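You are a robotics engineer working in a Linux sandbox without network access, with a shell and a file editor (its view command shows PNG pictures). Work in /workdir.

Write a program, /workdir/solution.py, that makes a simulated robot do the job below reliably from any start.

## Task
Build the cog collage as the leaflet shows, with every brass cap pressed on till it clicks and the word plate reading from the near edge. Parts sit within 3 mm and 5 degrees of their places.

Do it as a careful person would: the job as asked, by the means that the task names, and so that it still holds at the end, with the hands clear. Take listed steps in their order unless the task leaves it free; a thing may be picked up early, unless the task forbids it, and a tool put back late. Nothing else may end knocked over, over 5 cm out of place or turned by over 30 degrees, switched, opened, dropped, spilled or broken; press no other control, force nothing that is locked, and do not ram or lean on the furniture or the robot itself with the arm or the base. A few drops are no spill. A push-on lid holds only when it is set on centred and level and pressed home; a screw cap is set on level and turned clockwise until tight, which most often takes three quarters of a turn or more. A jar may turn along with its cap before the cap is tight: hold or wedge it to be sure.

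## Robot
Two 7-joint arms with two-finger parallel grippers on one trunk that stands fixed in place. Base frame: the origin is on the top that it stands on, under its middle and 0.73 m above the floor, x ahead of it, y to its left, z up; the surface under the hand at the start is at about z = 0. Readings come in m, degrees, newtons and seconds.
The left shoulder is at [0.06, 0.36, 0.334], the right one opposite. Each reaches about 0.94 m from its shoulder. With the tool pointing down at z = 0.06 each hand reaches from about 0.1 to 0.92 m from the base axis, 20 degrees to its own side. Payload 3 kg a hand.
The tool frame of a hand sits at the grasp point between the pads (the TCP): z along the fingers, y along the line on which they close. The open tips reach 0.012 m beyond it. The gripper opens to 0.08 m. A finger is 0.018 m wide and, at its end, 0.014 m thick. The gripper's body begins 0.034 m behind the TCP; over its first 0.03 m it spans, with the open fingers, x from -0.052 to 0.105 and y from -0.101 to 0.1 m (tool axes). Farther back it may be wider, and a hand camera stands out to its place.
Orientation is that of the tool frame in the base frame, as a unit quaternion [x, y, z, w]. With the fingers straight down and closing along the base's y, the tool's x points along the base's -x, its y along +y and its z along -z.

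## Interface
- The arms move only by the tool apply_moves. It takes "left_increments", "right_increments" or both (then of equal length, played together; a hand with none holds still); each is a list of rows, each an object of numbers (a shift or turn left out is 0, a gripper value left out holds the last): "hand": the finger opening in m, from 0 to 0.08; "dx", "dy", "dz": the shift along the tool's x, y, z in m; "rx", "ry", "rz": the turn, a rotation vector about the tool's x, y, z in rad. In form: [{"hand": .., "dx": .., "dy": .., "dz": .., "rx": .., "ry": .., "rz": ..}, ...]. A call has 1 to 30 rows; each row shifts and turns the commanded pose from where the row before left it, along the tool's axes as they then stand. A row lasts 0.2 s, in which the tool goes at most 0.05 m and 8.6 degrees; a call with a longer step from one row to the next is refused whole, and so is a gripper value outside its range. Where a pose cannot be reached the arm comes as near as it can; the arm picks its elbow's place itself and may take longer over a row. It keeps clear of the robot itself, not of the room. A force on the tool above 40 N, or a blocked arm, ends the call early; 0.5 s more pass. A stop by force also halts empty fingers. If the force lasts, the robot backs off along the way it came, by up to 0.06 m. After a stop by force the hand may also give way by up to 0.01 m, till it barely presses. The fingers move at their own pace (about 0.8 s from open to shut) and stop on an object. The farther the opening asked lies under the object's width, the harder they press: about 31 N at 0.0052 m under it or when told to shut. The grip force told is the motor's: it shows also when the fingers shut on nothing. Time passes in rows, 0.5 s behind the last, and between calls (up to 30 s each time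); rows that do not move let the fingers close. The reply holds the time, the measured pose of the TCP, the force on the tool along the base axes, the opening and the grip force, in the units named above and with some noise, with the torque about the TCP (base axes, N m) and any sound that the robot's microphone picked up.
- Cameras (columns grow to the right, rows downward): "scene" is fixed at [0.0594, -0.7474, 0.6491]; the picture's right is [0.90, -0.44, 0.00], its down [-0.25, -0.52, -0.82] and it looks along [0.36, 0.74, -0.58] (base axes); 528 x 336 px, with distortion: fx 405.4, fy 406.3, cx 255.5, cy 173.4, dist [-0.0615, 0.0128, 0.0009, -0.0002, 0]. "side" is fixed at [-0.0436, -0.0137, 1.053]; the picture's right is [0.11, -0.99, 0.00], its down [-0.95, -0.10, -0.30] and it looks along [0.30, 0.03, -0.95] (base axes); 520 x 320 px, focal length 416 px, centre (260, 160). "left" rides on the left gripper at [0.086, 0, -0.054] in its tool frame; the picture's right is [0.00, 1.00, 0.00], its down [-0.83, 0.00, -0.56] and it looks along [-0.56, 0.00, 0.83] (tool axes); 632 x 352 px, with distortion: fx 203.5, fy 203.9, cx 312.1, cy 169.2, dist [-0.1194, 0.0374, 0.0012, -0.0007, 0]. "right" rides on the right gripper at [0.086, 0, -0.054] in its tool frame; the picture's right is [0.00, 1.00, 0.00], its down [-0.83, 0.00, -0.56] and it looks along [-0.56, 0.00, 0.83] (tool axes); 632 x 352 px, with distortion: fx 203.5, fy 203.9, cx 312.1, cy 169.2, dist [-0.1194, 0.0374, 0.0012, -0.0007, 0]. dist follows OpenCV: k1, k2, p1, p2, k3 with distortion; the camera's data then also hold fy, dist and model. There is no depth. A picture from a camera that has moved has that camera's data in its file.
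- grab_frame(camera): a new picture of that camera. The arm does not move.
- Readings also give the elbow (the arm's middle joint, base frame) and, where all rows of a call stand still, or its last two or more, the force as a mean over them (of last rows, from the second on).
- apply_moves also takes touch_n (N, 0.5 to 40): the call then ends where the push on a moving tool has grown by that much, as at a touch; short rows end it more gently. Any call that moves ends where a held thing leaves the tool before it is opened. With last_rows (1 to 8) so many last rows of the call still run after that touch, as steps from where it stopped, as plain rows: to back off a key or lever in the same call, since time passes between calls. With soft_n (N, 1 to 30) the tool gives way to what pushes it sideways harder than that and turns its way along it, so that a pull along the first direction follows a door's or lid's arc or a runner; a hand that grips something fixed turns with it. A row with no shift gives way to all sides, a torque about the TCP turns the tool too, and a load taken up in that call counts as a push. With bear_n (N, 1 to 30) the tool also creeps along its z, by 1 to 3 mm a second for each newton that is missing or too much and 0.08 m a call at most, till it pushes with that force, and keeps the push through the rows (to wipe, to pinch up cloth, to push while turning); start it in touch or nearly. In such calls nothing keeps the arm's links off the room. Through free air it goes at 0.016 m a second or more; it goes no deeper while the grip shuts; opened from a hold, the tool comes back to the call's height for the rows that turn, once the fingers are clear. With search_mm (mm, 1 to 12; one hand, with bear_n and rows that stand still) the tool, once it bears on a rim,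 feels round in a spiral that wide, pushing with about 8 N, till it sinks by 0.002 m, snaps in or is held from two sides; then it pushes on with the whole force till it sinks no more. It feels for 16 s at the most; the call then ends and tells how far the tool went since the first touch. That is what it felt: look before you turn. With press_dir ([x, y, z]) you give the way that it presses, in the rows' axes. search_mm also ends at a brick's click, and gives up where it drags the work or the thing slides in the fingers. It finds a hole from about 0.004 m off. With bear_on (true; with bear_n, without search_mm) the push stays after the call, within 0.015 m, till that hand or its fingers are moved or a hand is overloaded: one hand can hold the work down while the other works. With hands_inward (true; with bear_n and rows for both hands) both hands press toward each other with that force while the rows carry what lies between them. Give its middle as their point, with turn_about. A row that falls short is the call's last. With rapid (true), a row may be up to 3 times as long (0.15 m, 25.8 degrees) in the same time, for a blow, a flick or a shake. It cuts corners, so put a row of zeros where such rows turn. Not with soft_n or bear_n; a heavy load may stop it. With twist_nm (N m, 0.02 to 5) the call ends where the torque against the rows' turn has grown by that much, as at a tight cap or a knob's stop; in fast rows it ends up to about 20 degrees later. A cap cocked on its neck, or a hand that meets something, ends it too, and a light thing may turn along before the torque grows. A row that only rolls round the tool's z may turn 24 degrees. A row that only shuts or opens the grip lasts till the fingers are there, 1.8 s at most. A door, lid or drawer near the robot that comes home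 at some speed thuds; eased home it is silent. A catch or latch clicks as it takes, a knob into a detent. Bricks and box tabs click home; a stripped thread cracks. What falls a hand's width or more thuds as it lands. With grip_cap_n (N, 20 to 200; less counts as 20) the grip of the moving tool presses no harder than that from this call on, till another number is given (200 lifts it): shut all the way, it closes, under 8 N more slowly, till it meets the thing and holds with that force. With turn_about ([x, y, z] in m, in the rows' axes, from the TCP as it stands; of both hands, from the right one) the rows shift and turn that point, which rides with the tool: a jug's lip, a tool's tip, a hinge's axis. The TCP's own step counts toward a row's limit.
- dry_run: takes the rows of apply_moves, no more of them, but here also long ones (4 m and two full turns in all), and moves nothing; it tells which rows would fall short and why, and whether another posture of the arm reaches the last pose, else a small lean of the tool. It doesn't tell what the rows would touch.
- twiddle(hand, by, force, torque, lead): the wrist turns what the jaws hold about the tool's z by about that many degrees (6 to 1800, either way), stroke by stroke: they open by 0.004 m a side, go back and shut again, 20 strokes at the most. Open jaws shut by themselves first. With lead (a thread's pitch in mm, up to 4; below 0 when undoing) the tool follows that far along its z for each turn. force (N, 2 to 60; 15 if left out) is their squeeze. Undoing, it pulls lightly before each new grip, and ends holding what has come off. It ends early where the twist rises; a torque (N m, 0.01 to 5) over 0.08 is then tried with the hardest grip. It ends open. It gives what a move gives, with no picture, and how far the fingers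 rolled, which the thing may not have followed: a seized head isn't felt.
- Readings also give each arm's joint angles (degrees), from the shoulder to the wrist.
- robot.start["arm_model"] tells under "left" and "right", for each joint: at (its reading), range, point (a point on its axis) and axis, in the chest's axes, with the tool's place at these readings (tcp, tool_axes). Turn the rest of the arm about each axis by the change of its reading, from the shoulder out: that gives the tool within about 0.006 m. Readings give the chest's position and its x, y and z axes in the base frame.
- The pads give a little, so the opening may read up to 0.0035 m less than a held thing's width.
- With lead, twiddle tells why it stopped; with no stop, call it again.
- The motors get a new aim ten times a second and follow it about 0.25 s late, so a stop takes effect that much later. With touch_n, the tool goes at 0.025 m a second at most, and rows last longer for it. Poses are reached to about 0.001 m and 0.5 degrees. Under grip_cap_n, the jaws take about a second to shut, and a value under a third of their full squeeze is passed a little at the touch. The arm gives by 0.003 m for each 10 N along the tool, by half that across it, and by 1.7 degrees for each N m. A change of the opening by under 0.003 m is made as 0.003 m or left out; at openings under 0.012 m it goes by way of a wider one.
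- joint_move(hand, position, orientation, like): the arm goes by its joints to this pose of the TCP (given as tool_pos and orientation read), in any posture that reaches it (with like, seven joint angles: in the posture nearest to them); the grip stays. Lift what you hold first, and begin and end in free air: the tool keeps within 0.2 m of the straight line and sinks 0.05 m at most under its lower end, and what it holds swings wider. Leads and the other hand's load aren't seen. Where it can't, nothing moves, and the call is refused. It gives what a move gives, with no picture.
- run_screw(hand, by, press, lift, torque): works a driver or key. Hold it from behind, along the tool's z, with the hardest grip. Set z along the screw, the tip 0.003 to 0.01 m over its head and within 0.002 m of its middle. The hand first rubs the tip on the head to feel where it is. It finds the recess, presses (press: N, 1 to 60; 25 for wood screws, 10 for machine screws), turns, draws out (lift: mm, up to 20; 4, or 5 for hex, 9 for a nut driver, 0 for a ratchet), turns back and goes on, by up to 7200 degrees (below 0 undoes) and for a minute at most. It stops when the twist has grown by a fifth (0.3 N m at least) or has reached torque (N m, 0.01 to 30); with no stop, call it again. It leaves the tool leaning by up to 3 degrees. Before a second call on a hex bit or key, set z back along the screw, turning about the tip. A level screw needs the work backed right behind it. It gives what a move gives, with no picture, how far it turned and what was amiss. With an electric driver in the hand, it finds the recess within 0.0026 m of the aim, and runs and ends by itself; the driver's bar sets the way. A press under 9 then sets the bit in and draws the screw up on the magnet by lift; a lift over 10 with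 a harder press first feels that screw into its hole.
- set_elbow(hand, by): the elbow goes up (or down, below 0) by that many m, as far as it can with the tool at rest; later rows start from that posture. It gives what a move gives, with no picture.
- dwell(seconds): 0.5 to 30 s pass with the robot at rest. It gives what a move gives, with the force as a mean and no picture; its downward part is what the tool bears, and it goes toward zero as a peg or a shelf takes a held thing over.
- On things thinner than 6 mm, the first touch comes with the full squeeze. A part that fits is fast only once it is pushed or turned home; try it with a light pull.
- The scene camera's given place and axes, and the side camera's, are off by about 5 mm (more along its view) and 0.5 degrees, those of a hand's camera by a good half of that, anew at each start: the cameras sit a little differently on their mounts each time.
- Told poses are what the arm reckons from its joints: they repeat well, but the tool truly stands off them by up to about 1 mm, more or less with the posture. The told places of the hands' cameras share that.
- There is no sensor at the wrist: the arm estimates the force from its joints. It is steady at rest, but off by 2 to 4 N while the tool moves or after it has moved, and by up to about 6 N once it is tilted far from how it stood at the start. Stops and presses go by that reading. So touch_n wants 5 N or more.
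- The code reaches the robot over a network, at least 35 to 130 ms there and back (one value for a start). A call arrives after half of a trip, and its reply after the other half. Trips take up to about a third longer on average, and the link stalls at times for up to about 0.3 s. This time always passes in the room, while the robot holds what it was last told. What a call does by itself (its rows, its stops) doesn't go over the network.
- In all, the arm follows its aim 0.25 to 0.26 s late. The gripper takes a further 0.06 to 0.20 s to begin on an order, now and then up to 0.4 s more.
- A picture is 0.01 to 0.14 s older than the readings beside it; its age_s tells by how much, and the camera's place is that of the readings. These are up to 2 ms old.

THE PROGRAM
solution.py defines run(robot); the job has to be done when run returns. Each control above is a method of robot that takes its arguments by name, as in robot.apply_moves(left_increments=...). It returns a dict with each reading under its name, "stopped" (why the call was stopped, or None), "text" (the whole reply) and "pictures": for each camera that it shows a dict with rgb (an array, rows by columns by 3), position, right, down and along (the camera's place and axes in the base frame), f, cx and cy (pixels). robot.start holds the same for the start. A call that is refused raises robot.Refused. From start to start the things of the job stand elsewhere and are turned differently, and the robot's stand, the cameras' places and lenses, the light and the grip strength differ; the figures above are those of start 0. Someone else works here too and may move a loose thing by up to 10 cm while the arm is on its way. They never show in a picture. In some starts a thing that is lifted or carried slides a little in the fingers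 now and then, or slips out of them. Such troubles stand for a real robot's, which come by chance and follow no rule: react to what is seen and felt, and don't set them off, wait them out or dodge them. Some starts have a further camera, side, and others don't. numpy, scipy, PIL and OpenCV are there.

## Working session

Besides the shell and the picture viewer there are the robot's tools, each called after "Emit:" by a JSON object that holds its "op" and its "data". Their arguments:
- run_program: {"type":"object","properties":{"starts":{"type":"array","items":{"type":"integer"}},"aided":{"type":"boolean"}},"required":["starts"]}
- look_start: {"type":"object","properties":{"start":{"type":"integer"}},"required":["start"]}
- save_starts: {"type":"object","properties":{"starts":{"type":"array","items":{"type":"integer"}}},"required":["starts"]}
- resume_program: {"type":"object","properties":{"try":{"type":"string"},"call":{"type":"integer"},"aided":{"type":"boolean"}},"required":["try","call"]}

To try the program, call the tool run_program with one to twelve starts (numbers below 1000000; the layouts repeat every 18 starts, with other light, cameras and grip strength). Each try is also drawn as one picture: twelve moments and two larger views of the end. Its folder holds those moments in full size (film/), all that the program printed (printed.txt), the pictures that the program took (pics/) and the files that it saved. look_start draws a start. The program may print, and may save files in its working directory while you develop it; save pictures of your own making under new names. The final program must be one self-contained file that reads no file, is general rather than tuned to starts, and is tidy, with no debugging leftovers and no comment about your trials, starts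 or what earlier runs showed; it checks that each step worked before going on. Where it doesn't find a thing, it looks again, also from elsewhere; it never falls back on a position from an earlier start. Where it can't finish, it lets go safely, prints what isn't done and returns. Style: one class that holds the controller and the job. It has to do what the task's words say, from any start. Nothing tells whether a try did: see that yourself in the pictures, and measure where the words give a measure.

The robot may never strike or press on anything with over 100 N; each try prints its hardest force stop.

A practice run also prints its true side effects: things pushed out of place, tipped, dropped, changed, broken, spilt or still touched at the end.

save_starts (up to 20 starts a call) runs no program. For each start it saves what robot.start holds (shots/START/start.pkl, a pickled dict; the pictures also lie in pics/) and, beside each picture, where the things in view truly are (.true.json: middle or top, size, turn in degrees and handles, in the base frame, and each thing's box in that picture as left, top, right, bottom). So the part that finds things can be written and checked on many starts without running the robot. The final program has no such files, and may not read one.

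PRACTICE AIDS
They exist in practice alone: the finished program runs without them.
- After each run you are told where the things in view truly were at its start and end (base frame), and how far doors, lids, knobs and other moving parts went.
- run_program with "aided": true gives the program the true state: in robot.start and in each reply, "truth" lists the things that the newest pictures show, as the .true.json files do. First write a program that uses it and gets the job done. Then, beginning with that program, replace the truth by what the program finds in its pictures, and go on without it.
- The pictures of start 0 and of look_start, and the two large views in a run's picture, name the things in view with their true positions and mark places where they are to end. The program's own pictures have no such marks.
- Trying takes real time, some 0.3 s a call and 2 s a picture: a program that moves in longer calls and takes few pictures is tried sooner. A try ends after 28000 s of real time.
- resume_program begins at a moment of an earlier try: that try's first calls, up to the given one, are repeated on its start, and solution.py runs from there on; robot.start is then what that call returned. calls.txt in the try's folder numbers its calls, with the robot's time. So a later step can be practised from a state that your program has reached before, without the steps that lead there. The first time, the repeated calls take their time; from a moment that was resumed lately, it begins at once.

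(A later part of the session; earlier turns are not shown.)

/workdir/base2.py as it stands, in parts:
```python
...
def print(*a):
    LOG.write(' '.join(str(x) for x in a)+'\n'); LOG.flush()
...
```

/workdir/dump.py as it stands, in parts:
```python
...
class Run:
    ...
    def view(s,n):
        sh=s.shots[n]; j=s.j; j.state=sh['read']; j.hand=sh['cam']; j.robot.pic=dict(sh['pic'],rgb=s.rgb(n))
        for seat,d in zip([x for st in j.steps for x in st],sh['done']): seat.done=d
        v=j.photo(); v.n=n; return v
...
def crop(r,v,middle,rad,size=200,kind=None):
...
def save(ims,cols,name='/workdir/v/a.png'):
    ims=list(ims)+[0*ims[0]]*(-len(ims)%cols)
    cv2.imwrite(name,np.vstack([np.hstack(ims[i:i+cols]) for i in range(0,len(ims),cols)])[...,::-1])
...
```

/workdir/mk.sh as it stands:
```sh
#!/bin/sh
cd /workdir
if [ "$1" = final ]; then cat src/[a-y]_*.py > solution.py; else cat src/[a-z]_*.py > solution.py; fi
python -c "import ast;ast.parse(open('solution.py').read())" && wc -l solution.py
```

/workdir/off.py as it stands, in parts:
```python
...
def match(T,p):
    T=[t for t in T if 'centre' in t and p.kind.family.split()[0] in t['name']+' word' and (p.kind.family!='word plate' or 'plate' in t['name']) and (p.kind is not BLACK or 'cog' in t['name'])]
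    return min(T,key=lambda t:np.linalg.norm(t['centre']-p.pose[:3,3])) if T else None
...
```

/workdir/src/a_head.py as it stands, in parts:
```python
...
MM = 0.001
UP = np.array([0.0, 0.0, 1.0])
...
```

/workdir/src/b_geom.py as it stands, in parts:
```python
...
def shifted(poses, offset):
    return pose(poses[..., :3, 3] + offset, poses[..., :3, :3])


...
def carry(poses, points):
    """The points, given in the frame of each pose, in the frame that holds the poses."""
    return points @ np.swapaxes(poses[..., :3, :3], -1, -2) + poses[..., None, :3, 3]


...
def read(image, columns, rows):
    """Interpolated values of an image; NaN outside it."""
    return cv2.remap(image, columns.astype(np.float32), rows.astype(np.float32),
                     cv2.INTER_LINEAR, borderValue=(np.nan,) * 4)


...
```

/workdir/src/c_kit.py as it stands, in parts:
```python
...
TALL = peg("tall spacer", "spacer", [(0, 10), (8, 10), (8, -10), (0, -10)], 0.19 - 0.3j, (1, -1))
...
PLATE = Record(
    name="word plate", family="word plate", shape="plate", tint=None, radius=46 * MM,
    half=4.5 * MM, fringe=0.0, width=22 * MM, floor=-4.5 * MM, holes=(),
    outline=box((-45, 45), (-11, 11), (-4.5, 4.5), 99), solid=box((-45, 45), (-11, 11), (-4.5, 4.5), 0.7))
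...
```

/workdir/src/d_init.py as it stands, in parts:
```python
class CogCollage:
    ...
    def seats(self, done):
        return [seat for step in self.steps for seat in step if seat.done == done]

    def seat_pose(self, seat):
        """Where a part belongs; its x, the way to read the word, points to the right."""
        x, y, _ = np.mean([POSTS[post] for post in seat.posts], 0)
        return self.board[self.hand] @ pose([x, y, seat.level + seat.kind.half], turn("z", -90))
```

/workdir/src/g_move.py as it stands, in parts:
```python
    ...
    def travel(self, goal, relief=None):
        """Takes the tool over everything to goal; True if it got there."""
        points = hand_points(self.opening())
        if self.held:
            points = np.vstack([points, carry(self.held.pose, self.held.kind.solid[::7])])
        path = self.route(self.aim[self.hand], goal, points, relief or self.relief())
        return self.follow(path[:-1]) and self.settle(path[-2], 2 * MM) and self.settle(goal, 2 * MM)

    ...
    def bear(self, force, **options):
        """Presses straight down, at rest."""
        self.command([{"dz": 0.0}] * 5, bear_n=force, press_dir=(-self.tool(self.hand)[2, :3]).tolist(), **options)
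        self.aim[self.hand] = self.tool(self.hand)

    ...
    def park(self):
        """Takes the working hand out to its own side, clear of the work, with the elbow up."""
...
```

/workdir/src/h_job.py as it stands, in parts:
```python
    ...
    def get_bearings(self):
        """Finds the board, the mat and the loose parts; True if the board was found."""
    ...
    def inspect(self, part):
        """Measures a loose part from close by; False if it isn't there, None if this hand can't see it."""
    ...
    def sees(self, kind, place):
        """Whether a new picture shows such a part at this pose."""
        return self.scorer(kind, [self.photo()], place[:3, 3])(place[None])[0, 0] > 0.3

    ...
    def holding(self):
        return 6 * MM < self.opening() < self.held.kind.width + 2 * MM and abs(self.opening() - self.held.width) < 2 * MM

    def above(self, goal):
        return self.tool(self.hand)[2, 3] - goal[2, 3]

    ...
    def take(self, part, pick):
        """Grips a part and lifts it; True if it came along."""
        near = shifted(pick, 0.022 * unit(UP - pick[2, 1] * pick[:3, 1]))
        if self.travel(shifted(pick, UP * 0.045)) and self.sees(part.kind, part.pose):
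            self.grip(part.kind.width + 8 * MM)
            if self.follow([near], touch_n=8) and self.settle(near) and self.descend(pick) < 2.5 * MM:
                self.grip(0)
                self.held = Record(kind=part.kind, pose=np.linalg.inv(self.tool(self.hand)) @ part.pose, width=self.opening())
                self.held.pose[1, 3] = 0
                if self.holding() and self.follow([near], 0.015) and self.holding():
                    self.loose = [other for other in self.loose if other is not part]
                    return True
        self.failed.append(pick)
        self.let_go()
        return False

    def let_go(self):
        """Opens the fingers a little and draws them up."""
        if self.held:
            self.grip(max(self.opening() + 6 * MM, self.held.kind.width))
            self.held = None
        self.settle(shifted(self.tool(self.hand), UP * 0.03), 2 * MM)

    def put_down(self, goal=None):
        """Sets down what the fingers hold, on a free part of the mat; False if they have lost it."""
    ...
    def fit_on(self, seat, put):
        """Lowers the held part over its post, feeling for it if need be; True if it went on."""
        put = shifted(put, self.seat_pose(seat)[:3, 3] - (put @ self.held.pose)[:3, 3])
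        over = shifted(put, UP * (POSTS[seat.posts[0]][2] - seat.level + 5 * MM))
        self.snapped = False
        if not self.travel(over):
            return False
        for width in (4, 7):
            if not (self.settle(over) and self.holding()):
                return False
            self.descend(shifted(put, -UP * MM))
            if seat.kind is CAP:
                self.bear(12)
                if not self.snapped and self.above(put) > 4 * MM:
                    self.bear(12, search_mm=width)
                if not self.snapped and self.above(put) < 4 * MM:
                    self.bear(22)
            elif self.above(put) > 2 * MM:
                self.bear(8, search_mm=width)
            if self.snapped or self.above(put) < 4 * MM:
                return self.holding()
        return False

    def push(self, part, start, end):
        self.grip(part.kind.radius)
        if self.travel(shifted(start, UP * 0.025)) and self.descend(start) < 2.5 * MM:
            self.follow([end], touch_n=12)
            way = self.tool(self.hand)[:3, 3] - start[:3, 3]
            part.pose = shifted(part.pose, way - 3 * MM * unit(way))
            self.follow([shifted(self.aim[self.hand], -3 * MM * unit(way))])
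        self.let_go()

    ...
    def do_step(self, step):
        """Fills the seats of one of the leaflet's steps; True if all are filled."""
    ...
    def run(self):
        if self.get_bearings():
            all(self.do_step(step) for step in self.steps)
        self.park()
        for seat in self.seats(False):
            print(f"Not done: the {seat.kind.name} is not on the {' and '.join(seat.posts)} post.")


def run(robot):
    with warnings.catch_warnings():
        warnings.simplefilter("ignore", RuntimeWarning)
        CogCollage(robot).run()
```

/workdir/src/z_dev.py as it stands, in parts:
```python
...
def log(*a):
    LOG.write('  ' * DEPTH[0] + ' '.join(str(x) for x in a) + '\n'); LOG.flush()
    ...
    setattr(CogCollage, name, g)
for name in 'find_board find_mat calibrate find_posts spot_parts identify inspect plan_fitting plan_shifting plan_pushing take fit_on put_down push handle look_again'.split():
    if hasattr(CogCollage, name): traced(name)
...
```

```bash
cd /workdir && for s in 0 7; do grep 'held' runs/011_start$s/log.txt | sed 's/.*TRUE //' | awk '{$1=$1};1' | tr '\n' ';' | sed 's/err//g; s/tilt/t/g; s/dyaw/y/g'; echo; grep -c 'search_mm' runs/011_start$s/log.txt;  done; n=$(grep -n '> fit_on seat' runs/011_start0/log.txt | sed -n 11p | cut -d: -f1); sed -n "$n,+12p" runs/011_start0/log.txt | cut -c1-200; grep -h 'search_mm' runs/011_start*/log.txt | cut -c1-170 | head
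```

```text
black [ 1.1 -0.5 0.2] t0 y1;black [ 0.5 0. -0.3] t0 y0;blue [ 0.5 0.1 -0.3] t1 y0;brown [-0.5 0.2 -0. ] t0 y0;short [-0.6 -0.3 0.3] t0 y0;short [ 0.3 0.1 -0.1] t0 y0;tall [0.3 0. 0.4] t0 y0;teal [ 0.2 -0.5 0.3] t0 y-0;teal [-0.8 0.3 0.1] t0 y0;gold [ 1. 0.4 -0.3] t0 y-0;red [ 0.2 -0.8 0.1] t0 y-0;brass [-0.7 -0.6 -0.1] t0 y-0;brass [-0.6 -0.2 0.2] t1 y0;brass [-0.5 0.4 -0.6] t0 y0;brass [ 0.7 0.3 -0.3] t0 y-0;brass [0.1 1.1 0.9] t1 y0;brass [ 0.1 0. -0.3] t0 y0;brass [ 0.4 0.9 -0. ] t0 y-0;
0
blue [-0.4 -0.2 0.5] t0 y0;black [ 0.8 0.2 -0. ] t0 y-0;brown [-0.1 1.2 0.5] t0 y0;short [-0.1 0.8 1.1] t9 y0;tall [0.4 0.8 0.5] t0 y0;short [0.1 0.2 0.4] t0 y-0;gold [ 0.4 0.3 -0.1] t0 y0;teal [ 0.4 -0. 0.2] t1 y-2;teal [0.2 0.3 0.9] t0 y-1;red [-1.2 1.2 -0.3] t1 y-0;brass [0.4 0.8 0.5] t0 y-0;brass [0.2 0.3 0.4] t0 y-0;brass [-0.1 0.8 0.8] t0 y0;brass [0.1 0.3 1.8] t2 y0;brass [0.6 0.1 0.7] t81 y0;brass [-0.1 0.1 0.3] t38 y-0;brass [ 0. -0.5 0.3] t0 y0;brass [ 0.1 -0.2 0.7] t0 y-0;brass [0.4 0.4 0.7] t0 y-0;black [ 0.1 -0.2 -0.4] t0 y0;
0
  > fit_on seat:gold T(358.0 -93.8 62.1|135 0 0)
    #362 r 16  T(357.9 -93.8 81.7|135 -0 0) o14.0 F [1.2, -0.9, 0.9] q3,4 [47.9, 154.4] t 536.6  
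    #363 r 1  T(357.8 -93.6 74.9|135 -0 0) o14.0 F [0.3, -0.2, 1.2] q3,4 [45.0, 153.9] t 537.5  
    #364 r 1  T(357.8 -93.7 74.6|135 -0 0) o14.0 F [0.3, -0.5, 1.4] q3,4 [44.8, 153.9] t 538.3  
    #365 r 1  T(359.0 -94.2 73.7|135 0 -0) o14.0 F [-1.0, -0.2, 0.6] q3,4 [44.6, 153.5] t 539.1  
    #366 r 1  T(358.6 -94.4 73.4|135 0 0) o14.0 F [-0.4, 0.6, -0.1] q3,4 [44.3, 153.8] t 540.0  
    photo v77 held TRUE brass err[-0.6 -0.2  0.2] tilt1 dyaw0
    #368 r 5 {'touch_n': 6} T(358.3 -93.8 62.9|135 0 0) o14.0 F [-0.4, -0.5, 3.0] q3,4 [40.3, 152.9] t 542.0 touch 
    #369 r 5 {'bear_n': 12} T(358.1 -93.9 61.8|135 0 0) o14.0 F [-0.5, -2.5, 8.9] q3,4 [40.0, 152.7] t 543.6  ['heard: snap']
  < fit_on True  17.1s
  #370 r 1  T(358.0 -93.9 61.7|135 0 0) o19.9 F [0.9, -0.9, 0.5] q3,4 [40.0, 152.8] t 545.1  
  #371 r 2  T(358.1 -94.3 88.9|135 0 0) o19.9 F [0.1, -0.1, -0.5] q3,4 [51.0, 154.9] t 546.1  
  #372 r 1  T(357.8 -93.8 91.4|135 0 0) o19.9 F [1.0, -0.6, 0.2] q3,4 [52.3, 155.0] t 546.9  
```

```bash
cd /workdir && for s in 0 7; do grep -A3 '> fit_on\|> put_down' runs/011_start$s/log.txt | grep -o ' o[0-9.]* ' | uniq | tr -d '\n'; echo; done; python - <<'EOF'
def sub(f,a,b):
    s=open(f).read(); assert s.count(a)==1,(f,a,s.count(a)); open(f,'w').write(s.replace(a,b))
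sub('src/h_job.py','''                if not self.snapped and self.above(put) < 4 * MM:
                    self.bear(22)
''','''                for force in (20, 28):
                    if not self.snapped and self.above(put) < 4 * MM:
                        self.bear(force)
''')
sub('src/h_job.py','''                self.let_go()
                seat.done = True
                self.travel(shifted(plan[1], UP * 0.055))
                self.sees(seat.kind, self.seat_pose(seat))
''','''                self.let_go()
                seat.done = True
                if part.kind is PLATE:
                    self.check_plate(seat)
''')
sub('src/h_job.py','''    def push(self, part''','''    def check_plate(self, seat):
        """Takes the plate for a loose part again unless it is seen to lie on both pins."""
        place = self.seat_pose(seat)
        part = Record(kind=PLATE, pose=place, score=1.0, hand=None)
        found = self.inspect(part)
        error = np.linalg.inv(place) @ part.pose
        if found is False or np.abs(carry(error, PLATE.outline) - PLATE.outline).max() > 3 * MM:
            seat.done = False
            self.loose.append(part)

    def push(self, part''')
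sub('src/h_job.py','''        if self.get_bearings():
            all(self.do_step(step) for step in self.steps)
        self.park()
        for seat in self.seats(False):
            print(f"Not done: the {seat.kind.name} is not on the {' and '.join(seat.posts)} post.")
''','''        try:
            if self.get_bearings():
                all(self.do_step(step) for step in self.steps)
        except (self.robot.Refused, ValueError, np.linalg.LinAlgError, cv2.error) as error:
            print(f"Stopped early: {error}")
        with suppress(self.robot.Refused):
            if self.held:
                self.put_down()
            self.park()
        for seat in self.seats(False):
            print(f"Not done: {seat.kind.name} on the {' and the '.join(seat.posts)}.")
''')
EOF
grep -n '"brown"\|"pin"\|left pin' src/*.py | cut -c1-150
```

```text
 o18.5  o18.9  o18.5  o18.9  o14.7  o15.0  o15.4  o18.9  o19.2  o18.5  o14.0  o14.3  o14.0  o13.6  o14.0 
 o19.1  o18.3  o19.1  o14.9  o15.0  o14.7  o19.1  o18.1  o18.7  o18.6  o14.3  o13.9  o14.3  o13.8  o13.7  o13.9  o13.7  o21.1 
src/c_kit.py:46:BROWN = cog("brown", 41, 24, 6, 0.47 - 0.33j)
src/c_kit.py:75:    "brown": (22, 72, 22), "teal": (44, 14, 32), "red": (-2, 18, 42), "black": (30, -38, 22),
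src/c_kit.py:77:    "left pin": (-58, 59, 9), "right pin": (-58, -15, 9)}.items()}
src/c_kit.py:82:    [(BLUE, ["blue"], 0), (BLACK, ["black"], 0), (BROWN, ["brown"], 0)],
src/c_kit.py:86:    [(CAP, [post], POSTS[post][2] / MM - 7) for post in POSTS if "pin" not in post],
src/c_kit.py:87:    [(PLATE, ["left pin", "right pin"], 0)])
```

```bash
cd /workdir && cat > ed.py <<'EOF'
def sub(f,a,b):
    f='/workdir/src/'+f; s=open(f).read(); assert s.count(a)==1,(f,a,s.count(a)); open(f,'w').write(s.replace(a,b))
def cut(f,a,b,new):
    f='/workdir/src/'+f; s=open(f).read(); assert s.count(a)==1,(f,a,s.count(a)); i=s.index(a); j=s.index(b,i); open(f,'w').write(s[:i]+new+s[j:])
EOF
python - <<'EOF'
from ed import *
sub('h_job.py','''f"Not done: {seat.kind.name} on the {' and the '.join(seat.posts)}."''','''f"Not done: the {seat.kind.name} is not fitted (post: {', '.join(seat.posts)})."''')
sub('h_job.py','''        return 6 * MM < self.opening() < self.held.kind.width + 2 * MM and abs(self.opening() - self.held.width) < 2 * MM
''','''        """Whether the opening suits the held part and is what it was when the fingers closed."""
        kind, opening = self.held.kind, self.opening()
        least = 2 * min(kind.radius, kind.half) if kind.shape == "peg" else kind.width
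        return least - 3.5 * MM < opening < kind.width + 2 * MM and abs(opening - self.held.width) < 2 * MM
''')
sub('z_dev.py','put_down push handle','put_down push check_plate handle')
EOF
cat > rep.sh <<'EOF'
#!/bin/sh
# compact report of a run's log
for d in /workdir/runs/$1_start*; do echo "== $(basename $d)"; python3 - $d/log.txt <<'PY'
import sys,re
out=[]
for i,l in enumerate(open(sys.argv[1]),1):
    s=l.strip()
    m=re.search(r'err\[(.*?)\] tilt(\d+) dyaw(-?\d+)',s)
    big=m and max(abs(float(x)) for x in m.group(1).split())>2.2
    if s.startswith('> handle'): out.append('\n%d %s'%(i,s[9:].split('P(')[0].replace(' cog','').replace(' spacer',''))) if 0 else None
    if (s.startswith('#') and ('STOP' in s or 'JOINT' in s or 'search_mm' in s or ('heard' in s and 'snap' not in s))) : out.append('%d '%i+re.sub(r' F \[.*?\] q3,4 \[.*?\]','',s)[:210])
    elif re.match(r'< (take|fit_on|inspect|put_down|handle) (False|None)|> look_again|< plan_pushing|Traceback|\w+Error',s): out.append('%d '%i+s[:100])
    elif big and (s.startswith(('photo','< identify','sees'))): out.append('%d '%i+s[:150])
print('\n'.join(out[:45])); 
PY
done
EOF
chmod +x rep.sh; ./rep.sh 011 | head -5; ./mk.sh
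```

```text
== 011_start0
595 #406 JOINT [-39.5, -19.8, 2.0, 141.6, 0.7, 58.3, -3.1]
778 < take False  3.0s
790 < inspect False  7.2s
791 < handle False  7.2s
1294 solution.py
```

Emit:
{"op": "run_program", "data": {"starts": [23,26,31,32], "aided": true}}

```text
start 23: the program ran to its end; ended at 1263 s after 1142 calls; force stops 0; side effects: none; picture: runs/012_start23/film.png
truly, at the start (base frame, m): brown cog middle [0.429, -0.221, 0.018], turned -175.0 degrees; black cog middle [0.228, 0.199, 0.018], turned -32.0 degrees; blue cog middle [0.32, 0.289, 0.018], turned 153.0 degrees; teal cog middle [0.243, -0.24, 0.018], turned -75.0 degrees; short cog spacer middle [0.447, -0.113, 0.016], turned -8.0 degrees; gold cog middle [0.43, 0.19, 0.018], turned 42.0 degrees; short cog spacer middle [0.419, -0.032, 0.016], turned -71.0 degrees; red cog middle [0.31, -0.371, 0.018], turned -169.0 degrees; tall cog spacer middle [0.496, -0.435, 0.008], turned -178.0 degrees; black word plate middle [0.455, 0.06, 0.016], turned -86.0 degrees; brass post cap middle [0.172, 0.376, 0.007], turned 4.0 degrees; brass post cap middle [0.252, 0.33, 0.018], turned -93.0 degrees; brass post cap middle [0.305, 0.35, 0.018], turned -90.0 degrees; brass post cap middle [0.415, -0.348, 0.018], turned 44.0 degrees; brass post cap middle [0.393, -0.392, 0.018], turned -163.0 degrees; brass post cap middle [0.475, -0.381, 0.018], turned -146.0 degrees
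truly, at the end (base frame, m): brown cog middle [0.331, 0.062, 0.03], turned -147.0 degrees; black cog middle [0.34, -0.048, 0.03], turned -18.0 degrees; blue cog middle [0.294, -0.095, 0.03], turned 120.0 degrees; teal cog middle [0.354, 0.004, 0.04], turned -93.0 degrees; short cog spacer middle [0.354, 0.004, 0.028], turned -52.0 degrees; gold cog middle [0.358, -0.094, 0.04], turned 11.0 degrees; short cog spacer middle [0.358, -0.094, 0.028], turned 41.0 degrees; red cog middle [0.307, 0.007, 0.05], turned -90.0 degrees; tall cog spacer middle [0.308, 0.008, 0.033], turned 0.0 degrees; black word plate middle [0.455, 0.06, 0.016], turned -86.0 degrees; brass post cap middle [0.172, 0.376, 0.007], turned 4.0 degrees; brass post cap middle [0.332, 0.062, 0.045], turned -109.0 degrees; brass post cap middle [0.308, 0.008, 0.065], turned -150.0 degrees; brass post cap middle [0.34, -0.048, 0.045], turned 89.0 degrees; brass post cap middle [0.294, -0.094, 0.045], turned -118.0 degrees; brass post cap middle [0.358, -0.094, 0.055], turned -101.0 degrees
Not done: the cap is not fitted (post: teal).
Not done: the word plate is not fitted (post: left pin, right pin).
real 1647s cpu 308s sim 1263s calls 1142 pics 112

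start 26: the program ran to its end; ended at 1243 s after 592 calls; force stops 1, the hardest at 46 N; side effects: none; picture: runs/012_start26/film.png
truly, at the start (base frame, m): brown cog middle [0.39, -0.228, 0.018], turned 161.0 degrees; black cog middle [0.15, 0.235, 0.018], turned -5.0 degrees; blue cog middle [0.345, 0.34, 0.018], turned -56.0 degrees; teal cog middle [0.16, -0.136, 0.018], turned -160.0 degrees; short cog spacer middle [0.48, 0.286, 0.005], turned 92.0 degrees; gold cog middle [0.375, 0.248, 0.018], turned 96.0 degrees; short cog spacer middle [0.404, -0.071, 0.016], turned -52.0 degrees; red cog middle [0.253, -0.295, 0.018], turned -154.0 degrees; tall cog spacer middle [0.256, -0.214, 0.021], turned 93.0 degrees; black word plate middle [0.411, 0.079, 0.016], turned -50.0 degrees; brass post cap middle [0.191, 0.381, 0.018], turned -57.0 degrees; brass post cap middle [0.202, 0.306, 0.018], turned 82.0 degrees; brass post cap middle [0.294, 0.449, 0.007], turned -120.0 degrees; brass post cap middle [0.315, -0.25, 0.018], turned 35.0 degrees; brass post cap middle [0.354, -0.396, 0.007], turned -6.0 degrees; brass post cap middle [0.415, -0.377, 0.007], turned 78.0 degrees
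truly, at the end (base frame, m): brown cog middle [0.282, 0.112, 0.03], turned -151.0 degrees; black cog middle [0.289, 0.001, 0.03], turned -16.0 degrees; blue cog middle [0.244, -0.044, 0.03], turned -91.0 degrees; teal cog middle [0.16, -0.136, 0.018], turned -160.0 degrees; short cog spacer middle [0.304, 0.053, 0.028], turned 47.0 degrees; gold cog middle [0.375, 0.248, 0.018], turned 96.0 degrees; short cog spacer middle [0.308, -0.044, 0.028], turned -38.0 degrees; red cog middle [0.253, -0.295, 0.018], turned -154.0 degrees; tall cog spacer middle [0.263, 0.044, 0.033], turned 171.0 degrees; black word plate middle [0.411, 0.079, 0.016], turned -50.0 degrees; brass post cap middle [0.191, 0.381, 0.018], turned -57.0 degrees; brass post cap middle [0.202, 0.306, 0.018], turned 82.0 degrees; brass post cap middle [0.294, 0.449, 0.007], turned -120.0 degrees; brass post cap middle [0.354, -0.396, 0.007], turned -6.0 degrees; brass post cap middle [0.415, -0.377, 0.007], turned 78.0 degrees; teal t-shirt middle [0.107, -0.638, 0.022], its own corners (two of the hem, then the upper outer ends) [[0.056, -0.645, 0.005], [0.075, -0.636, 0.002], [0.145, -0.695, 0.001], [0.023, -0.56, 0.001]], the middle of its top edge [0.155, -0.594, 0.002], 23% lying open
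Not done: the tall spacer is not fitted (post: red).
Not done: the gold cog is not fitted (post: gold).
Not done: the teal cog is not fitted (post: teal).
Not done: the red cog is not fitted (post: red).
Not done: the cap is not fitted (post: brown).
Not done: the cap is not fitted (post: teal).
Not done: the cap is not fitted (post: red).
Not done: the cap is not fitted (post: black).
Not done: the cap is not fitted (post: gold).
Not done: the cap is not fitted (post: blue).
Not done: the word plate is not fitted (post: left pin, right pin).
real 1023s cpu 140s sim 1243s calls 592 pics 161

start 31: the program ran to its end; ended at 1262 s after 1524 calls; force stops 0; side effects: none; picture: runs/012_start31/film.png
truly, at the start (base frame, m): brown cog middle [0.41, -0.225, 0.018], turned -90.0 degrees; black cog middle [0.28, 0.195, 0.018], turned -73.0 degrees; blue cog middle [0.367, 0.273, 0.018], turned -6.0 degrees; teal cog middle [0.204, -0.245, 0.018], turned 175.0 degrees; short cog spacer middle [0.493, -0.142, 0.016], turned 103.0 degrees; gold cog middle [0.4, 0.195, 0.018], turned -22.0 degrees; short cog spacer middle [0.419, -0.092, 0.016], turned -180.0 degrees; red cog middle [0.32, -0.315, 0.018], turned -5.0 degrees; tall cog spacer middle [0.455, -0.155, 0.021], turned -90.0 degrees; black word plate middle [0.43, 0.029, 0.016], turned -91.0 degrees; brass post cap middle [0.154, 0.286, 0.007], turned 92.0 degrees; brass post cap middle [0.217, 0.217, 0.018], turned -89.0 degrees; brass post cap middle [0.321, 0.306, 0.018], turned 49.0 degrees; brass post cap middle [0.381, -0.313, 0.018], turned -142.0 degrees; brass post cap middle [0.378, -0.371, 0.018], turned -65.0 degrees; brass post cap middle [0.472, -0.317, 0.018],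 turned 128.0 degrees
truly, at the end (base frame, m): brown cog middle [0.332, 0.062, 0.03], turned -91.0 degrees; black cog middle [0.34, -0.048, 0.03], turned -90.0 degrees; blue cog middle [0.295, -0.093, 0.03], turned -32.0 degrees; teal cog middle [0.354, 0.004, 0.04], turned 179.0 degrees; short cog spacer middle [0.354, 0.004, 0.028], turned 116.0 degrees; gold cog middle [0.358, -0.093, 0.04], turned -65.0 degrees; short cog spacer middle [0.358, -0.094, 0.028], turned -81.0 degrees; red cog middle [0.308, 0.008, 0.05], turned 90.0 degrees; tall cog spacer middle [0.308, 0.008, 0.033], turned -33.0 degrees; black word plate middle [0.43, 0.029, 0.016], turned -91.0 degrees; brass post cap middle [0.154, 0.286, 0.007], turned 92.0 degrees; brass post cap middle [0.332, 0.062, 0.045], turned -74.0 degrees; brass post cap middle [0.308, 0.008, 0.065], turned 4.0 degrees; brass post cap middle [0.34, -0.048, 0.045], turned -111.0 degrees; brass post cap middle [0.358, -0.094, 0.055], turned -15.0 degrees; teal t-shirt middle [0.158, -0.688, 0.022], its own corners (two of the hem, then the upper outer ends) [[0.106, -0.695, 0.005], [0.125, -0.686, 0.002], [0.195, -0.745, 0.001], [0.073, -0.61, 0.001]], the middle of its top edge [0.206, -0.643, 0.002], 23% lying open
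Not done: the cap is not fitted (post: teal).
Not done: the word plate is not fitted (post: left pin, right pin).
real 1882s cpu 189s sim 1262s calls 1524 pics 138

start 32: the program ran to its end; ended at 1165 s after 715 calls; force stops 0; side effects: none; picture: runs/012_start32/film.png
truly, at the start (base frame, m): brown cog middle [0.362, -0.208, 0.018], turned -11.0 degrees; black cog middle [0.151, 0.209, 0.018], turned 15.0 degrees; blue cog middle [0.316, 0.241, 0.018], turned -53.0 degrees; teal cog middle [0.129, -0.212, 0.014], turned 82.0 degrees; short cog spacer middle [0.444, -0.057, 0.016], turned 8.0 degrees; gold cog middle [0.346, 0.172, 0.018], turned -2.0 degrees; short cog spacer middle [0.401, -0.071, 0.016], turned 39.0 degrees; red cog middle [0.299, -0.353, 0.018], turned 150.0 degrees; tall cog spacer middle [0.437, -0.307, 0.021], turned 0.0 degrees; black word plate middle [0.403, 0.045, 0.016], turned -98.0 degrees; brass post cap middle [0.186, 0.404, 0.007], turned 130.0 degrees; brass post cap middle [0.216, 0.254, 0.018], turned -141.0 degrees; brass post cap middle [0.271, 0.355, 0.018], turned 24.0 degrees; brass post cap middle [0.326, -0.293, 0.018], turned -115.0 degrees; brass post cap middle [0.36, -0.37, 0.018], turned -90.0 degrees; brass post cap middle [0.394, -0.324, 0.018], turned -141.0 degrees
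truly, at the end (base frame, m): brown cog middle [0.281, 0.062, 0.03], turned 30.0 degrees; black cog middle [0.289, -0.048, 0.03], turned 59.0 degrees; blue cog middle [0.243, -0.094, 0.03], turned -90.0 degrees; teal cog middle [0.304, 0.004, 0.04], turned 0.0 degrees; short cog spacer middle [0.303, 0.004, 0.028], turned 90.0 degrees; gold cog middle [0.308, -0.094, 0.04], turned -13.0 degrees; short cog spacer middle [0.307, -0.094, 0.028], turned 137.0 degrees; red cog middle [0.258, 0.007, 0.05], turned -89.0 degrees; tall cog spacer middle [0.258, 0.007, 0.033], turned 43.0 degrees; black word plate middle [0.202, 0.012, 0.028], turned -90.0 degrees; brass post cap middle [0.258, 0.008, 0.065], turned 54.0 degrees; brass post cap middle [0.282, 0.062, 0.045], turned -141.0 degrees; brass post cap middle [0.304, 0.004, 0.055], turned -37.0 degrees; brass post cap middle [0.308, -0.094, 0.055], turned -85.0 degrees; brass post cap middle [0.244, -0.094, 0.045], turned -29.0 degrees; brass post cap middle [0.29, -0.048, 0.045], turned -96.0 degrees
real 1117s cpu 150s sim 1165s calls 715 pics 136
```

```bash
cd /workdir; ./rep.sh 012 | cut -c1-230
```

```text
== 012_start23
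406 #269 r 5 {'bear_n': 8, 'search_mm': 4} T(354.6 2.8 50.6|150 0 1) o18.7 t 410.2 sank ['the right tool went since the first touch: [0.0005, -0.0019, 0.0]']
657 < inspect None  0.8s
818 < plan_pushing None  18.3s
825 < inspect None  0.7s
858 < identify capP(167.9 382.1 0.7|yaw121 tilt9) s0.72 l0.06 e[0.77 0.77] TRUE brass err[-4.1  6.1 -6.3] tilt0 dyaw-0 1.5s
877 < plan_pushing None  0.0s
884 < inspect None  0.5s
965 < plan_pushing None  21.7s
969 #702 JOINT [-39.2, -19.9, 1.8, 141.7, 0.6, 58.3, -2.9]
973 < inspect None  0.5s
1003 < identify capP(168.9 380.4 2.3|yaw6 tilt11) s0.74 l0.04 e[0.78 0.8 ] TRUE brass err[-3.1  4.4 -4.7] tilt0 dyaw-0 1.1s
1022 < plan_pushing None  0.0s
1029 < inspect None  0.6s
1115 < plan_pushing None  22.2s
1122 < inspect None  0.7s
1151 < identify capP(168.0 381.6 1.3|yaw131 tilt7) s0.74 l0.04 e[0.8  0.79] TRUE brass err[-4.   5.6 -5.7] tilt0 dyaw0 1.5s
1170 < plan_pushing None  0.0s
1177 < inspect None  0.5s
1258 < plan_pushing None  19.7s
1262 #939 JOINT [-39.6, -19.9, 2.2, 141.7, 0.6, 58.3, -2.8]
1266 < inspect None  0.8s
1298 < identify capP(169.3 380.0 2.8|yaw4 tilt16) s0.73 l0.03 e[0.79 0.78] TRUE brass err[-2.7  4.  -4.2] tilt0 dyaw0 1.2s
1317 < plan_pushing None  0.0s
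1324 < inspect None  0.5s
1411 < plan_pushing None  18.0s
1418 < inspect None  0.5s
1504 < plan_pushing None  11.6s
== 012_start26
216 #143 r 5 {'bear_n': 8, 'search_mm': 4} T(281.8 113.0 40.4|-164 0 0) o19.1 t 252.5  ['the right tool went since the first touch: [-0.0013, 0.0009, -0.0002]']
280 #187 r 12  T(258.7 61.6 94.4|78 20 -0) o0.0 t 318.3 STOP stopped in row 12 (right hand): the held thing left the tool; the commanded pose is now the measured one
281 < fit_on False  3.1s
285 < put_down False  2.9s
286 < handle False  27.8s
287 > look_again 0.4200
346 #226 l 5 {'bear_n': 8, 'search_mm': 4} T(302.9 54.4 39.6|-60 -10 -0) o14.4 t 398.1 sank ['the left tool went since the first touch: [-0.0007, -0.001, -0.0009]']
357 #235 l 11  T(598.0 320.9 108.1|-101 -15 -2) o79.6 t 411.4 STOP stopped in row 11 (left hand): the force on the tool passed its limit at 46 N (the readings are from after the stop); the commande
360 < identify tall spacerP(589.6 246.7 8.0|yaw-171 tilt90) s0.01 l0.01 e[ 0.01 -0.  ] TRUE short err[285.6 193.7 -20. ] tilt180 dyaw0 1.8s
361 < inspect False  10.7s
362 < handle False  10.7s
363 > look_again 0.3800
403 < identify short spacerP(254.4 36.8 13.4|yaw-137 tilt70) s0.17 l0.01 e[0.16 0.28] TRUE tall err[ -8.6  -7.2 -19.6] tilt0 dyaw0 1.9s
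404 < inspect False  10.7s
405 < handle False  10.7s
406 > look_again 0.4200
446 < identify tall spacerP(590.7 246.4 8.0|yaw1 tilt90) s0.02 l0.0 e[-0.    0.04] TRUE short err[286.7 193.4 -20. ] tilt180 dyaw0 1.9s
447 < inspect False  9.7s
448 < handle False  9.7s
449 > look_again 0.3500
487 < identify short spacerP(327.5 -87.3 18.1|yaw-105 tilt46) s0.2 l0.05 e[0.42 0.09] TRUE short err[ 19.5 -43.3  -9.9] tilt0 dyaw0 2.7s
488 < inspect False  10.4s
489 < handle False  10.4s
490 > look_again 0.3800
530 < identify short spacerP(232.1 -20.8 19.6|yaw36 tilt88) s0.18 l0.17 e[0.22 0.25] TRUE tall err[-30.9 -64.8 -13.4] tilt0 dyaw-0 1.6s
531 < inspect False  12.4s
532 < handle False  12.4s
533 > look_again 0.4200
536 #337 JOINT [-39.0, -19.8, 1.4, 141.6, 0.7, 58.3, -3.1]
575 < identify tall spacerP(274.0 4.5 40.4|yaw-92 tilt59) s0.22 l0.08 e[0.28 0.26] TRUE tall err[ 11.  -39.5   7.4] tilt0 dyaw-0 2.5s
576 < inspect False  11.7s
577 < handle False  11.7s
578 > look_again 0.3500
581 #364 JOINT [-38.9, -19.8, 1.5, 141.6, 0.5, 58.2, -3.0]
620 < identify short spacerP(309.4 13.6 18.4|yaw-50 tilt76) s0.34 l0.17 e[0.49 0.28] TRUE short err[  5.4 -39.4  -9.6] tilt180 dyaw-0 2.0s
621 < inspect False  12.7s
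622 < handle False  12.7s
623 > look_again 0.3800
626 #391 JOINT [-39.4, -19.8, 1.9, 141.5, 0.6, 58.5, -2.8]
666 < identify tall spacerP(260.1 45.1 19.0|yaw113 tilt86) s0.25 l0.1 e[0.22 0.38] TRUE tall err[ -2.9   1.1 -14. ] tilt0 dyaw-0 2.1s
667 < inspect False  10.0s
668 < handle False  10.0s
669 > look_again 0.4200
672 #419 JOINT [0.3, -24.3, -35.4, 141.0, -16.0, 60.4, 10.5]
710 < identify short spacerP(280.2 -13.8 25.1|yaw-121 tilt72) s0.31 l0.0 e[0.28 0.43] TRUE short err[-27.8  30.2  -2.9] tilt0 dyaw-0 2.7s
== 012_start31
214 #143 r 5 {'bear_n': 8, 'search_mm': 4} T(356.3 -94.4 39.9|100 -3 2) o14.3 t 233.4 sank ['the right tool went since the first touch: [-0.0017, -0.0001, -0.0006]']
244 #163 r 16  T(434.7 -63.7 64.3|42 0 -1) o0.0 t 266.2 STOP stopped in row 9 (right hand): the held thing left the tool; the commanded pose is now the measured one
245 < fit_on False  1.9s
249 < put_down False  3.0s
250 < handle False  25.8s
251 > look_again 0.4200
306 #198 r 9  T(414.6 -44.7 62.9|64 -0 0) o0.0 t 331.9 STOP stopped in row 5 (right hand): the held thing left the tool; the commanded pose is now the measured one
307 < fit_on False  1.5s
311 < put_down False  3.1s
312 < handle False  26.2s
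313 > look_again 0.3500
582 #383 JOINT [-39.4, -20.0, 1.8, 141.7, 0.9, 58.2, -3.1]
657 #438 JOINT [-39.4, -19.9, 2.0, 141.8, 0.7, 58.1, -3.0]
731 < inspect None  0.6s
768 #513 JOINT [0.1, -24.5, -35.3, 141.3, -15.9, 60.0, 10.5]
878 < plan_pushing None  0.0s
885 < inspect None  0.7s
995 < plan_pushing None  0.0s
1002 < inspect None  0.6s
1113 < plan_pushing None  0.0s
1120 < inspect None  0.5s
1231 < plan_pushing None  0.0s
1238 < inspect None  0.6s
1348 < plan_pushing None  0.0s
1355 < inspect None  0.5s
1464 < plan_pushing None  0.0s
1471 < inspect None  0.5s
1580 < plan_pushing None  0.0s
1587 < inspect None  0.5s
1697 < plan_pushing None  0.0s
1704 < inspect None  0.5s
1815 < plan_pushing None  0.0s
1822 < inspect None  0.5s
1932 < plan_pushing None  0.0s
== 012_start32
324 < identify teal cogP(132.5 -212.2 12.9|yaw-98 tilt16) s0.91 l0.91 e[0.96 0.96] TRUE teal err[ 3.5 -0.2 -1.1] tilt15 dyaw0 0.6s
333 sees teal cog 0.86 TRUE teal err[ 3.5 -0.2 -1.1] tilt15 dyaw0
339 < take False  7.5s
349 < identify teal cogP(131.5 -212.0 12.1|yaw-97 tilt17) s0.92 l0.92 e[0.97 0.97] TRUE teal err[ 4.5 -0.  -1.9] tilt14 dyaw0 0.4s
358 sees teal cog 0.88 TRUE teal err[ 4.5 -0.  -1.9] tilt14 dyaw0
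363 < take False  10.3s
373 < identify teal cogP(128.2 -212.2 7.0|yaw-7 tilt0) s0.93 l0.93 e[0.93 0.93] TRUE teal err[ 1.2 -0.2 -7. ] tilt14 dyaw-0 1.1s
382 sees teal cog 0.82 TRUE teal err[ 1.2 -0.2 -7. ] tilt14 dyaw-0
387 < take False  8.2s
480 #315 l 11  T(346.4 171.6 53.3|13 0 -0) o0.0 t 482.2 STOP stopped in row 1 (left hand): the held thing left the tool; the commanded pose is now the measured one
481 < fit_on False  0.7s
485 < put_down False  2.9s
486 < handle False  25.2s
487 > look_again 0.3500
489 #319 JOINT [0.0, -24.5, -35.2, 141.3, -16.3, 60.0, 10.7]
553 #362 JOINT [0.3, -24.5, -35.4, 141.2, -16.1, 60.2, 10.4]
579 #380 r 23  T(345.6 -179.4 75.6|64 20 0) o0.0 t 609.8 STOP stopped in row 14 (right hand): the held thing left the tool; the commanded pose is now the measured one
580 < fit_on False  3.1s
584 < put_down False  4.1s
585 < handle False  27.4s
586 > look_again 0.3800
648 #424 JOINT [-39.4, -19.8, 1.9, 141.5, 0.8, 58.4, -3.1]
757 #502 JOINT [-39.7, -19.9, 2.2, 141.7, 1.0, 58.2, -3.4]
985 < plan_pushing [T(425.6 41.8 24.2|-8 0 0) T(406.8 44.5 24.2|-8 0 0) T(385.0 37.6 24.2|-98 0 -0)]  3.
```

```bash
cd /workdir && python - <<'EOF'
import re
for s,ls in (('26',[280]),('31',[244,306]),('32',[480,579])):
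    L=open(f'runs/012_start{s}/log.txt').read().split('\n')
    for n in ls:
        print('--',s,n)
        k=max(i for i in range(n) if '> take' in L[i])
        for l in L[k:k+1]+L[n-5:n]: print(re.sub(r' F \[.*?\] q3,4 \[.*?\]','',l.strip())[:140])
        k=min(i for i in range(n,len(L)) if '< identify' in L[i]); print(L[k].strip()[:170])
EOF
for s in 23 26 31 32; do grep 'held TRUE' runs/012_start$s/log.txt | sed 's/.*TRUE //' | awk '{$1=$1};1' | tr '\n' ';' | sed 's/err//g; s/tilt/t/g; s/dyaw/y/g'; echo; done
```

```text
-- 26 280
> take tall spacerP(256.8 -213.8 22.7|yaw2 tilt0) s0.96 T(258.7 -212.5 29.0|35 20 0)
#185 r 1  T(259.5 -212.5 29.3|35 20 -0) o15.2 t 313.9
#186 r 2  T(258.5 -212.8 51.0|35 20 -0) o15.2 t 315.0
< take True  8.4s
> fit_on seat:red T(258.9 60.5 39.8|78 20 -0)
#187 r 12  T(258.7 61.6 94.4|78 20 -0) o0.0 t 318.3 STOP stopped in row 12 (right hand): the held thing left the tool; the commanded pose is
< identify short spacerP(479.9 286.8 5.0|yaw0 tilt0) s0.88 l0.43 e[0.86 0.9 ] TRUE short err[-0.1  0.8  0. ] tilt180 dyaw-0 2.7s
-- 31 244
> take short spacerP(492.6 -141.8 17.4|yaw127 tilt1) s0.94 T(492.6 -141.8 27.7|-4 0 0)
#161 r 1  T(492.2 -140.7 27.4|-4 0 0) o14.3 t 263.0
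#162 r 2  T(492.9 -142.2 49.6|-4 0 0) o14.3 t 264.0
< take True  10.3s
> fit_on seat:teal T(354.2 4.1 38.7|93 0 -1)
#163 r 16  T(434.7 -63.7 64.3|42 0 -1) o0.0 t 266.2 STOP stopped in row 9 (right hand): the held thing left the tool; the commanded pose is 
< identify short spacerP(452.8 -84.2 16.3|yaw0 tilt0) s0.99 l0.46 e[0.99 0.98] TRUE short err[-0.2 -0.2  0.3] tilt0 dyaw-0 2.1s
-- 31 306
> take short spacerP(452.8 -84.2 16.3|yaw0 tilt0) s0.98 T(452.8 -84.2 25.3|45 0 0)
#196 r 1  T(452.8 -83.7 25.0|45 -0 -0) o15.0 t 329.4
#197 r 2  T(453.0 -84.7 47.7|45 -0 -0) o15.0 t 330.4
< take True  9.5s
> fit_on seat:teal T(353.9 4.0 37.5|90 0 0)
#198 r 9  T(414.6 -44.7 62.9|64 -0 0) o0.0 t 331.9 STOP stopped in row 5 (right hand): the held thing left the tool; the commanded pose is n
< identify short spacerP(438.7 -68.5 16.3|yaw0 tilt0) s0.98 l0.47 e[0.98 0.98] TRUE short err[-0.3  0.5  0.3] tilt0 dyaw-0 2.6s
-- 32 480
> take gold cogP(346.3 171.9 17.2|yaw178 tilt0) s0.91 T(346.3 171.9 28.2|13 -0 -0)
#313 l 1  T(345.7 172.2 28.8|13 -0 0) o19.0 t 480.6
#314 l 2  T(346.7 171.8 50.1|13 0 -0) o19.0 t 481.6
< take True  9.0s
> fit_on seat:gold T(307.8 -93.7 49.5|-23 0 0)
#315 l 11  T(346.4 171.6 53.3|13 0 -0) o0.0 t 482.2 STOP stopped in row 1 (left hand): the held thing left the tool; the commanded pose is n
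< identify gold cogP(346.7 172.1 17.2|yaw87 tilt0) s0.98 l0.98 e[0.99 0.97] TRUE gold err[-0.3  0.1 -0.8] tilt0 dyaw1 0.4s
-- 32 579
> take red cogP(299.3 -352.9 17.2|yaw150 tilt0) s0.91 T(301.7 -352.8 30.5|0 20 -0)
#378 r 1  T(301.5 -352.3 30.8|1 20 -0) o18.5 t 605.4
#379 r 2  T(301.5 -352.5 52.0|0 20 0) o18.5 t 606.4
< take True  10.7s
> fit_on seat:red T(256.4 10.4 63.2|120 20 0)
#380 r 23  T(345.6 -179.4 75.6|64 20 0) o0.0 t 609.8 STOP stopped in row 14 (right hand): the held thing left the tool; the commanded pose i
< identify red cogP(346.9 -215.5 17.2|yaw19 tilt0) s0.97 l0.97 e[0.96 0.99] TRUE red err[-0.1  0.5 -0.8] tilt0 dyaw0 0.6s
blue [-0.2 0.1 -0.1] t1 y0;black [ 0.1 -0.5 -0. ] t0 y0;black [-0.4 0. 0.3] t0 y-0;brown [-0.1 0.5 0. ] t0 y0;short [ 0.2 -0.6 1.1] t1 y-0;short [-0.2 0.5 0.5] t4 y-0;tall [-0.9 -0.1 -0.1] t13 y0;tall [-0.3 0.4 0.3] t0 y-0;teal [ 0.6 -0. -0.2] t0 y1;teal [0. 0.4 0.4] t0 y0;gold [-0.1 -0.6 -0.1] t0 y1;red [-0.1 0.6 0. ] t0 y0;brass [-0.7 0.2 -0.2] t0 y-0;brass [-0.2 0.1 -0.3] t1 y-0;brass [-0.3 0.3 -0.4] t1 y0;brass [-0. -0.4 0.1] t0 y-0;brass [-0.1 -0. 0.3] t1 y-0;brass [-0.7 -0.4 0.1] t0 y-0;
blue [-0.4 -0.4 -0.1] t0 y0;black [ 0.6 0. -0.3] t0 y1;black [ 0.3 -0.3 1.1] t0 y-2;brown [-0.2 0.3 -0.2] t0 y-0;short [ 0.3 -0.3 1.5] t1 y0;short [-0.3 -0. -1.3] t179 y-0;
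black [-0.8 -0.1 0.1] t0 y0;blue [-0.2 0.1 0.5] t1 y2;brown [-0.3 -0.7 -0.4] t0 y0;short [-1. 0.6 0.9] t3 y-0;short [-0.3 -0. 0.6] t0 y0;tall [-0.2 -0.2 1. ] t1 y-0;teal [ 0.5 0. -0.2] t0 y1;teal [-0.2 -0.3 0.1] t1 y0;gold [ 0. -0.3 -0.2] t1 y0;red [-0. -0. -0.2] t1 y-0;brass [-0.6 -0.3 0.7] t0 y0;brass [0.5 0.3 0.2] t0 y-0;brass [-0.3 -0.1 0.3] t0 y0;brass [-0. 0.1 -0.1] t0 y-0;brass [-0.1 -1.1 -0.2] t1 y-0;brass [ 0.1 -0.4 0.1] t2 y0;
blue [-0.6 0.2 -1.4] t1 y0;black [ 0.2 -0.5 -1.1] t1 y-19;black [-0.1 -0.5 -0.1] t0 y-5;brown [ 0.1 -0.2 -0.4] t0 y1;short [0.6 0.4 0.7] t1 y0;short [-0.1 0.3 1.4] t2 y0;tall [-0.5 0. -0. ] t1 y-0;teal [-0.6 0.6 -0.9] t3 y0;teal [ 0.2 -0.2 -0.5] t0 y-0;gold [ 0. 0.3 -1.1] t0 y0;red [-0.7 -0.2 -0.9] t0 y0;brass [ 0.3 0.2 -0.1] t2 y0;brass [ 0.1 0.6 -1.4] t0 y-0;brass [-0.4 -0.1 -1.3] t0 y0;brass [-1. 0.4 -1.3] t0 y-0;brass [-0.7 -0.3 -0.9] t0 y-0;brass [-0.3 0. -0. ] t0 y-0;brass [-0.8 0.1 -0.4] t0 y-0;brass [-0.9 -0.2 -1. ] t0 y-0;brass [-1. -0.1 -0.4] t0 y-0;black [ 0.1 0.1 -0.5] t0 y0;black [-0.1 0.4 -0.8] t0 y-0;
```

```bash
cd /workdir && sed -n '287,303p;352,358p' runs/012_start26/log.txt | grep -v photo | sed 's/ F \[[^]]*\] q3,4 \[[^]]*\]//' | cut -c1-150; grep -n -A8 '> spot_parts' runs/012_start26/log.txt | sed -n '10,20p' | cut -c1-140; grep -n -A16 '> spot_parts' runs/012_start26/log.txt | grep spacer | grep -v handle | cut -c1-130 | head -16
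```

```text
> look_again 0.4200
  #190 r 1  T(258.8 61.1 124.4|78 20 -0) o79.6 t 323.3  
  #191 r 23  T(440.2 -500.3 300.1|90 34 -0) o79.6 t 328.6  
  #193 r 10  T(420.4 -319.0 300.1|90 34 0) o79.6 t 331.5  
  #195 r 8  T(420.1 -140.2 298.8|90 34 0) o79.6 t 334.2  
  #197 r 25  T(400.4 -620.4 321.0|-35 0 -0) o79.6 t 340.0  
  #198 l 1  T(400.5 619.9 319.0|35 0 -0) o80.0 t 341.5  
  #199 l 20  T(440.2 499.0 299.8|-90 34 0) o80.0 t 346.2  
  #201 l 10  T(419.2 320.4 300.2|-90 34 -0) o80.0 t 349.1  
  #203 l 8  T(419.5 139.9 300.5|-90 34 0) o80.0 t 351.7  
  > spot_parts [v39, v40, v41, v42, v43, v44]
  > inspect short spacerP(594.1 256.3 5.0|yaw0 tilt0) s0.49
    #229 l 1  T(303.0 54.6 69.7|-60 -10 -0) o79.6 t 401.8  
    #231 l 18  T(563.5 309.9 207.9|-60 -15 -0) o79.6 t 406.4  
    #232 l 4  T(563.4 309.1 111.5|-60 -15 -0) o79.6 t 407.8  
    #235 l 11  T(598.0 320.9 108.1|-101 -15 -2) o79.6 t 411.4 STOP stopped in row 11 (left hand): the force on the tool passed its limit at 46 N (the 
--
303:  > spot_parts [v39, v40, v41, v42, v43, v44]
304-      red cogP(254.6 -294.1 18.2|yaw0 tilt0) s0.89 TRUE red err[1.6 0.9 0.2] tilt0 dyaw-26
305-      teal cogP(158.5 -136.1 18.2|yaw0 tilt0) s0.89 TRUE teal err[-1.5 -0.1  0.2] tilt0 dyaw-20
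306-      gold cogP(376.1 248.1 18.2|yaw0 tilt0) s0.59 TRUE gold err[1.1 0.1 0.2] tilt0 dyaw7
307-      word plateP(412.3 78.1 15.7|yaw130 tilt0) s0.71 TRUE black err[ 1.3 -0.9 -0.3] tilt0 dyaw-180
308-      capP(314.6 -250.0 18.2|yaw0 tilt0) s0.98 TRUE brass err[-0.4  0.   0.2] tilt0 dyaw0
309-      capP(354.7 -398.0 7.0|yaw0 tilt0) s0.98 TRUE brass err[ 0.7 -2.   0. ] tilt90 dyaw0
310-      capP(202.0 305.9 18.2|yaw0 tilt0) s0.97 TRUE brass err[ 0.  -0.1  0.2] tilt0 dyaw0
311-      capP(190.0 381.9 18.2|yaw0 tilt0) s0.97 TRUE brass err[-1.   0.9  0.2] tilt0 dyaw0
--
81-    short spacerP(404.4 -71.9 16.2|yaw0 tilt0) s0.98 TRUE short err[ 0.4 -0.9  0.2] tilt0 dyaw0
82-    short spacerP(480.1 286.2 5.0|yaw0 tilt0) s0.97 TRUE short err[0.1 0.2 0. ] tilt180 dyaw0
83-    short spacerP(254.6 -214.1 16.2|yaw0 tilt0) s0.96 TRUE tall err[-1.4 -0.1 -4.8] tilt0 dyaw0
314-      short spacerP(480.1 286.2 5.0|yaw0 tilt0) s0.97 TRUE short err[0.1 0.2 0. ] tilt180 dyaw0
315-      short spacerP(594.1 256.3 5.0|yaw0 tilt0) s0.49 TRUE short err[114.1 -29.7   0. ] tilt180 dyaw0
318-  > inspect short spacerP(480.1 286.2 5.0|yaw0 tilt0) s0.97
391-      short spacerP(266.3 46.0 28.2|yaw0 tilt0) s0.6 TRUE tall err[ 3.3  2.  -4.8] tilt0 dyaw0
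395-  > inspect short spacerP(266.3 46.0 28.2|yaw0 tilt0) s0.6
434-      short spacerP(566.1 256.3 5.0|yaw0 tilt0) s0.49 TRUE short err[262.1 203.3 -23. ] tilt180 dyaw0
438-  > inspect short spacerP(566.1 256.3 5.0|yaw0 tilt0) s0.49
476-      short spacerP(320.4 -78.0 28.2|yaw0 tilt0) s0.48 TRUE short err[ 12.4 -34.    0.2] tilt0 dyaw0
479-  > inspect short spacerP(320.4 -78.0 28.2|yaw0 tilt0) s0.48
517-      short spacerP(234.4 -20.1 28.2|yaw0 tilt0) s0.6 TRUE tall err[-28.6 -64.1  -4.8] tilt0 dyaw0
521-  > inspect short spacerP(234.4 -20.1 28.2|yaw0 tilt0) s0.6
563-      short spacerP(278.3 -2.0 28.2|yaw0 tilt0) s0.42 TRUE tall err[ 15.3 -46.   -4.8] tilt0 dyaw0
567-  > inspect short spacerP(278.3 -2.0 28.2|yaw0 tilt0) s0.42
```

```bash
cd /workdir && sed -n '395,403p' runs/012_start26/log.txt | grep -o 'photo v[0-9]*' | tr '\n' ' '; sed -n '655,667p' runs/012_start26/log.txt | grep -o 'photo v[0-9]*' | tr '\n' ' '; cat > t11.py <<'EOF'
from dump import *
r=Run('012_start26'); ims=[]
E=[e for e in r.events if e[0]!='spot' and np.linalg.norm(e[1][:2,3]-[.263,.044])<0.02]
ns=sum([e[2] for e in E],[])[:4]+[41,44]
for n in ns:
    v=r.view(n); ims.append(crop(r,v,np.array([.263,.044,.033]),0.05,200,TALL))
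save(ims,6)
EOF
OMP_NUM_THREADS=1 python t11.py
```

```text
photo v57 photo v58 photo v105 photo v106 
```

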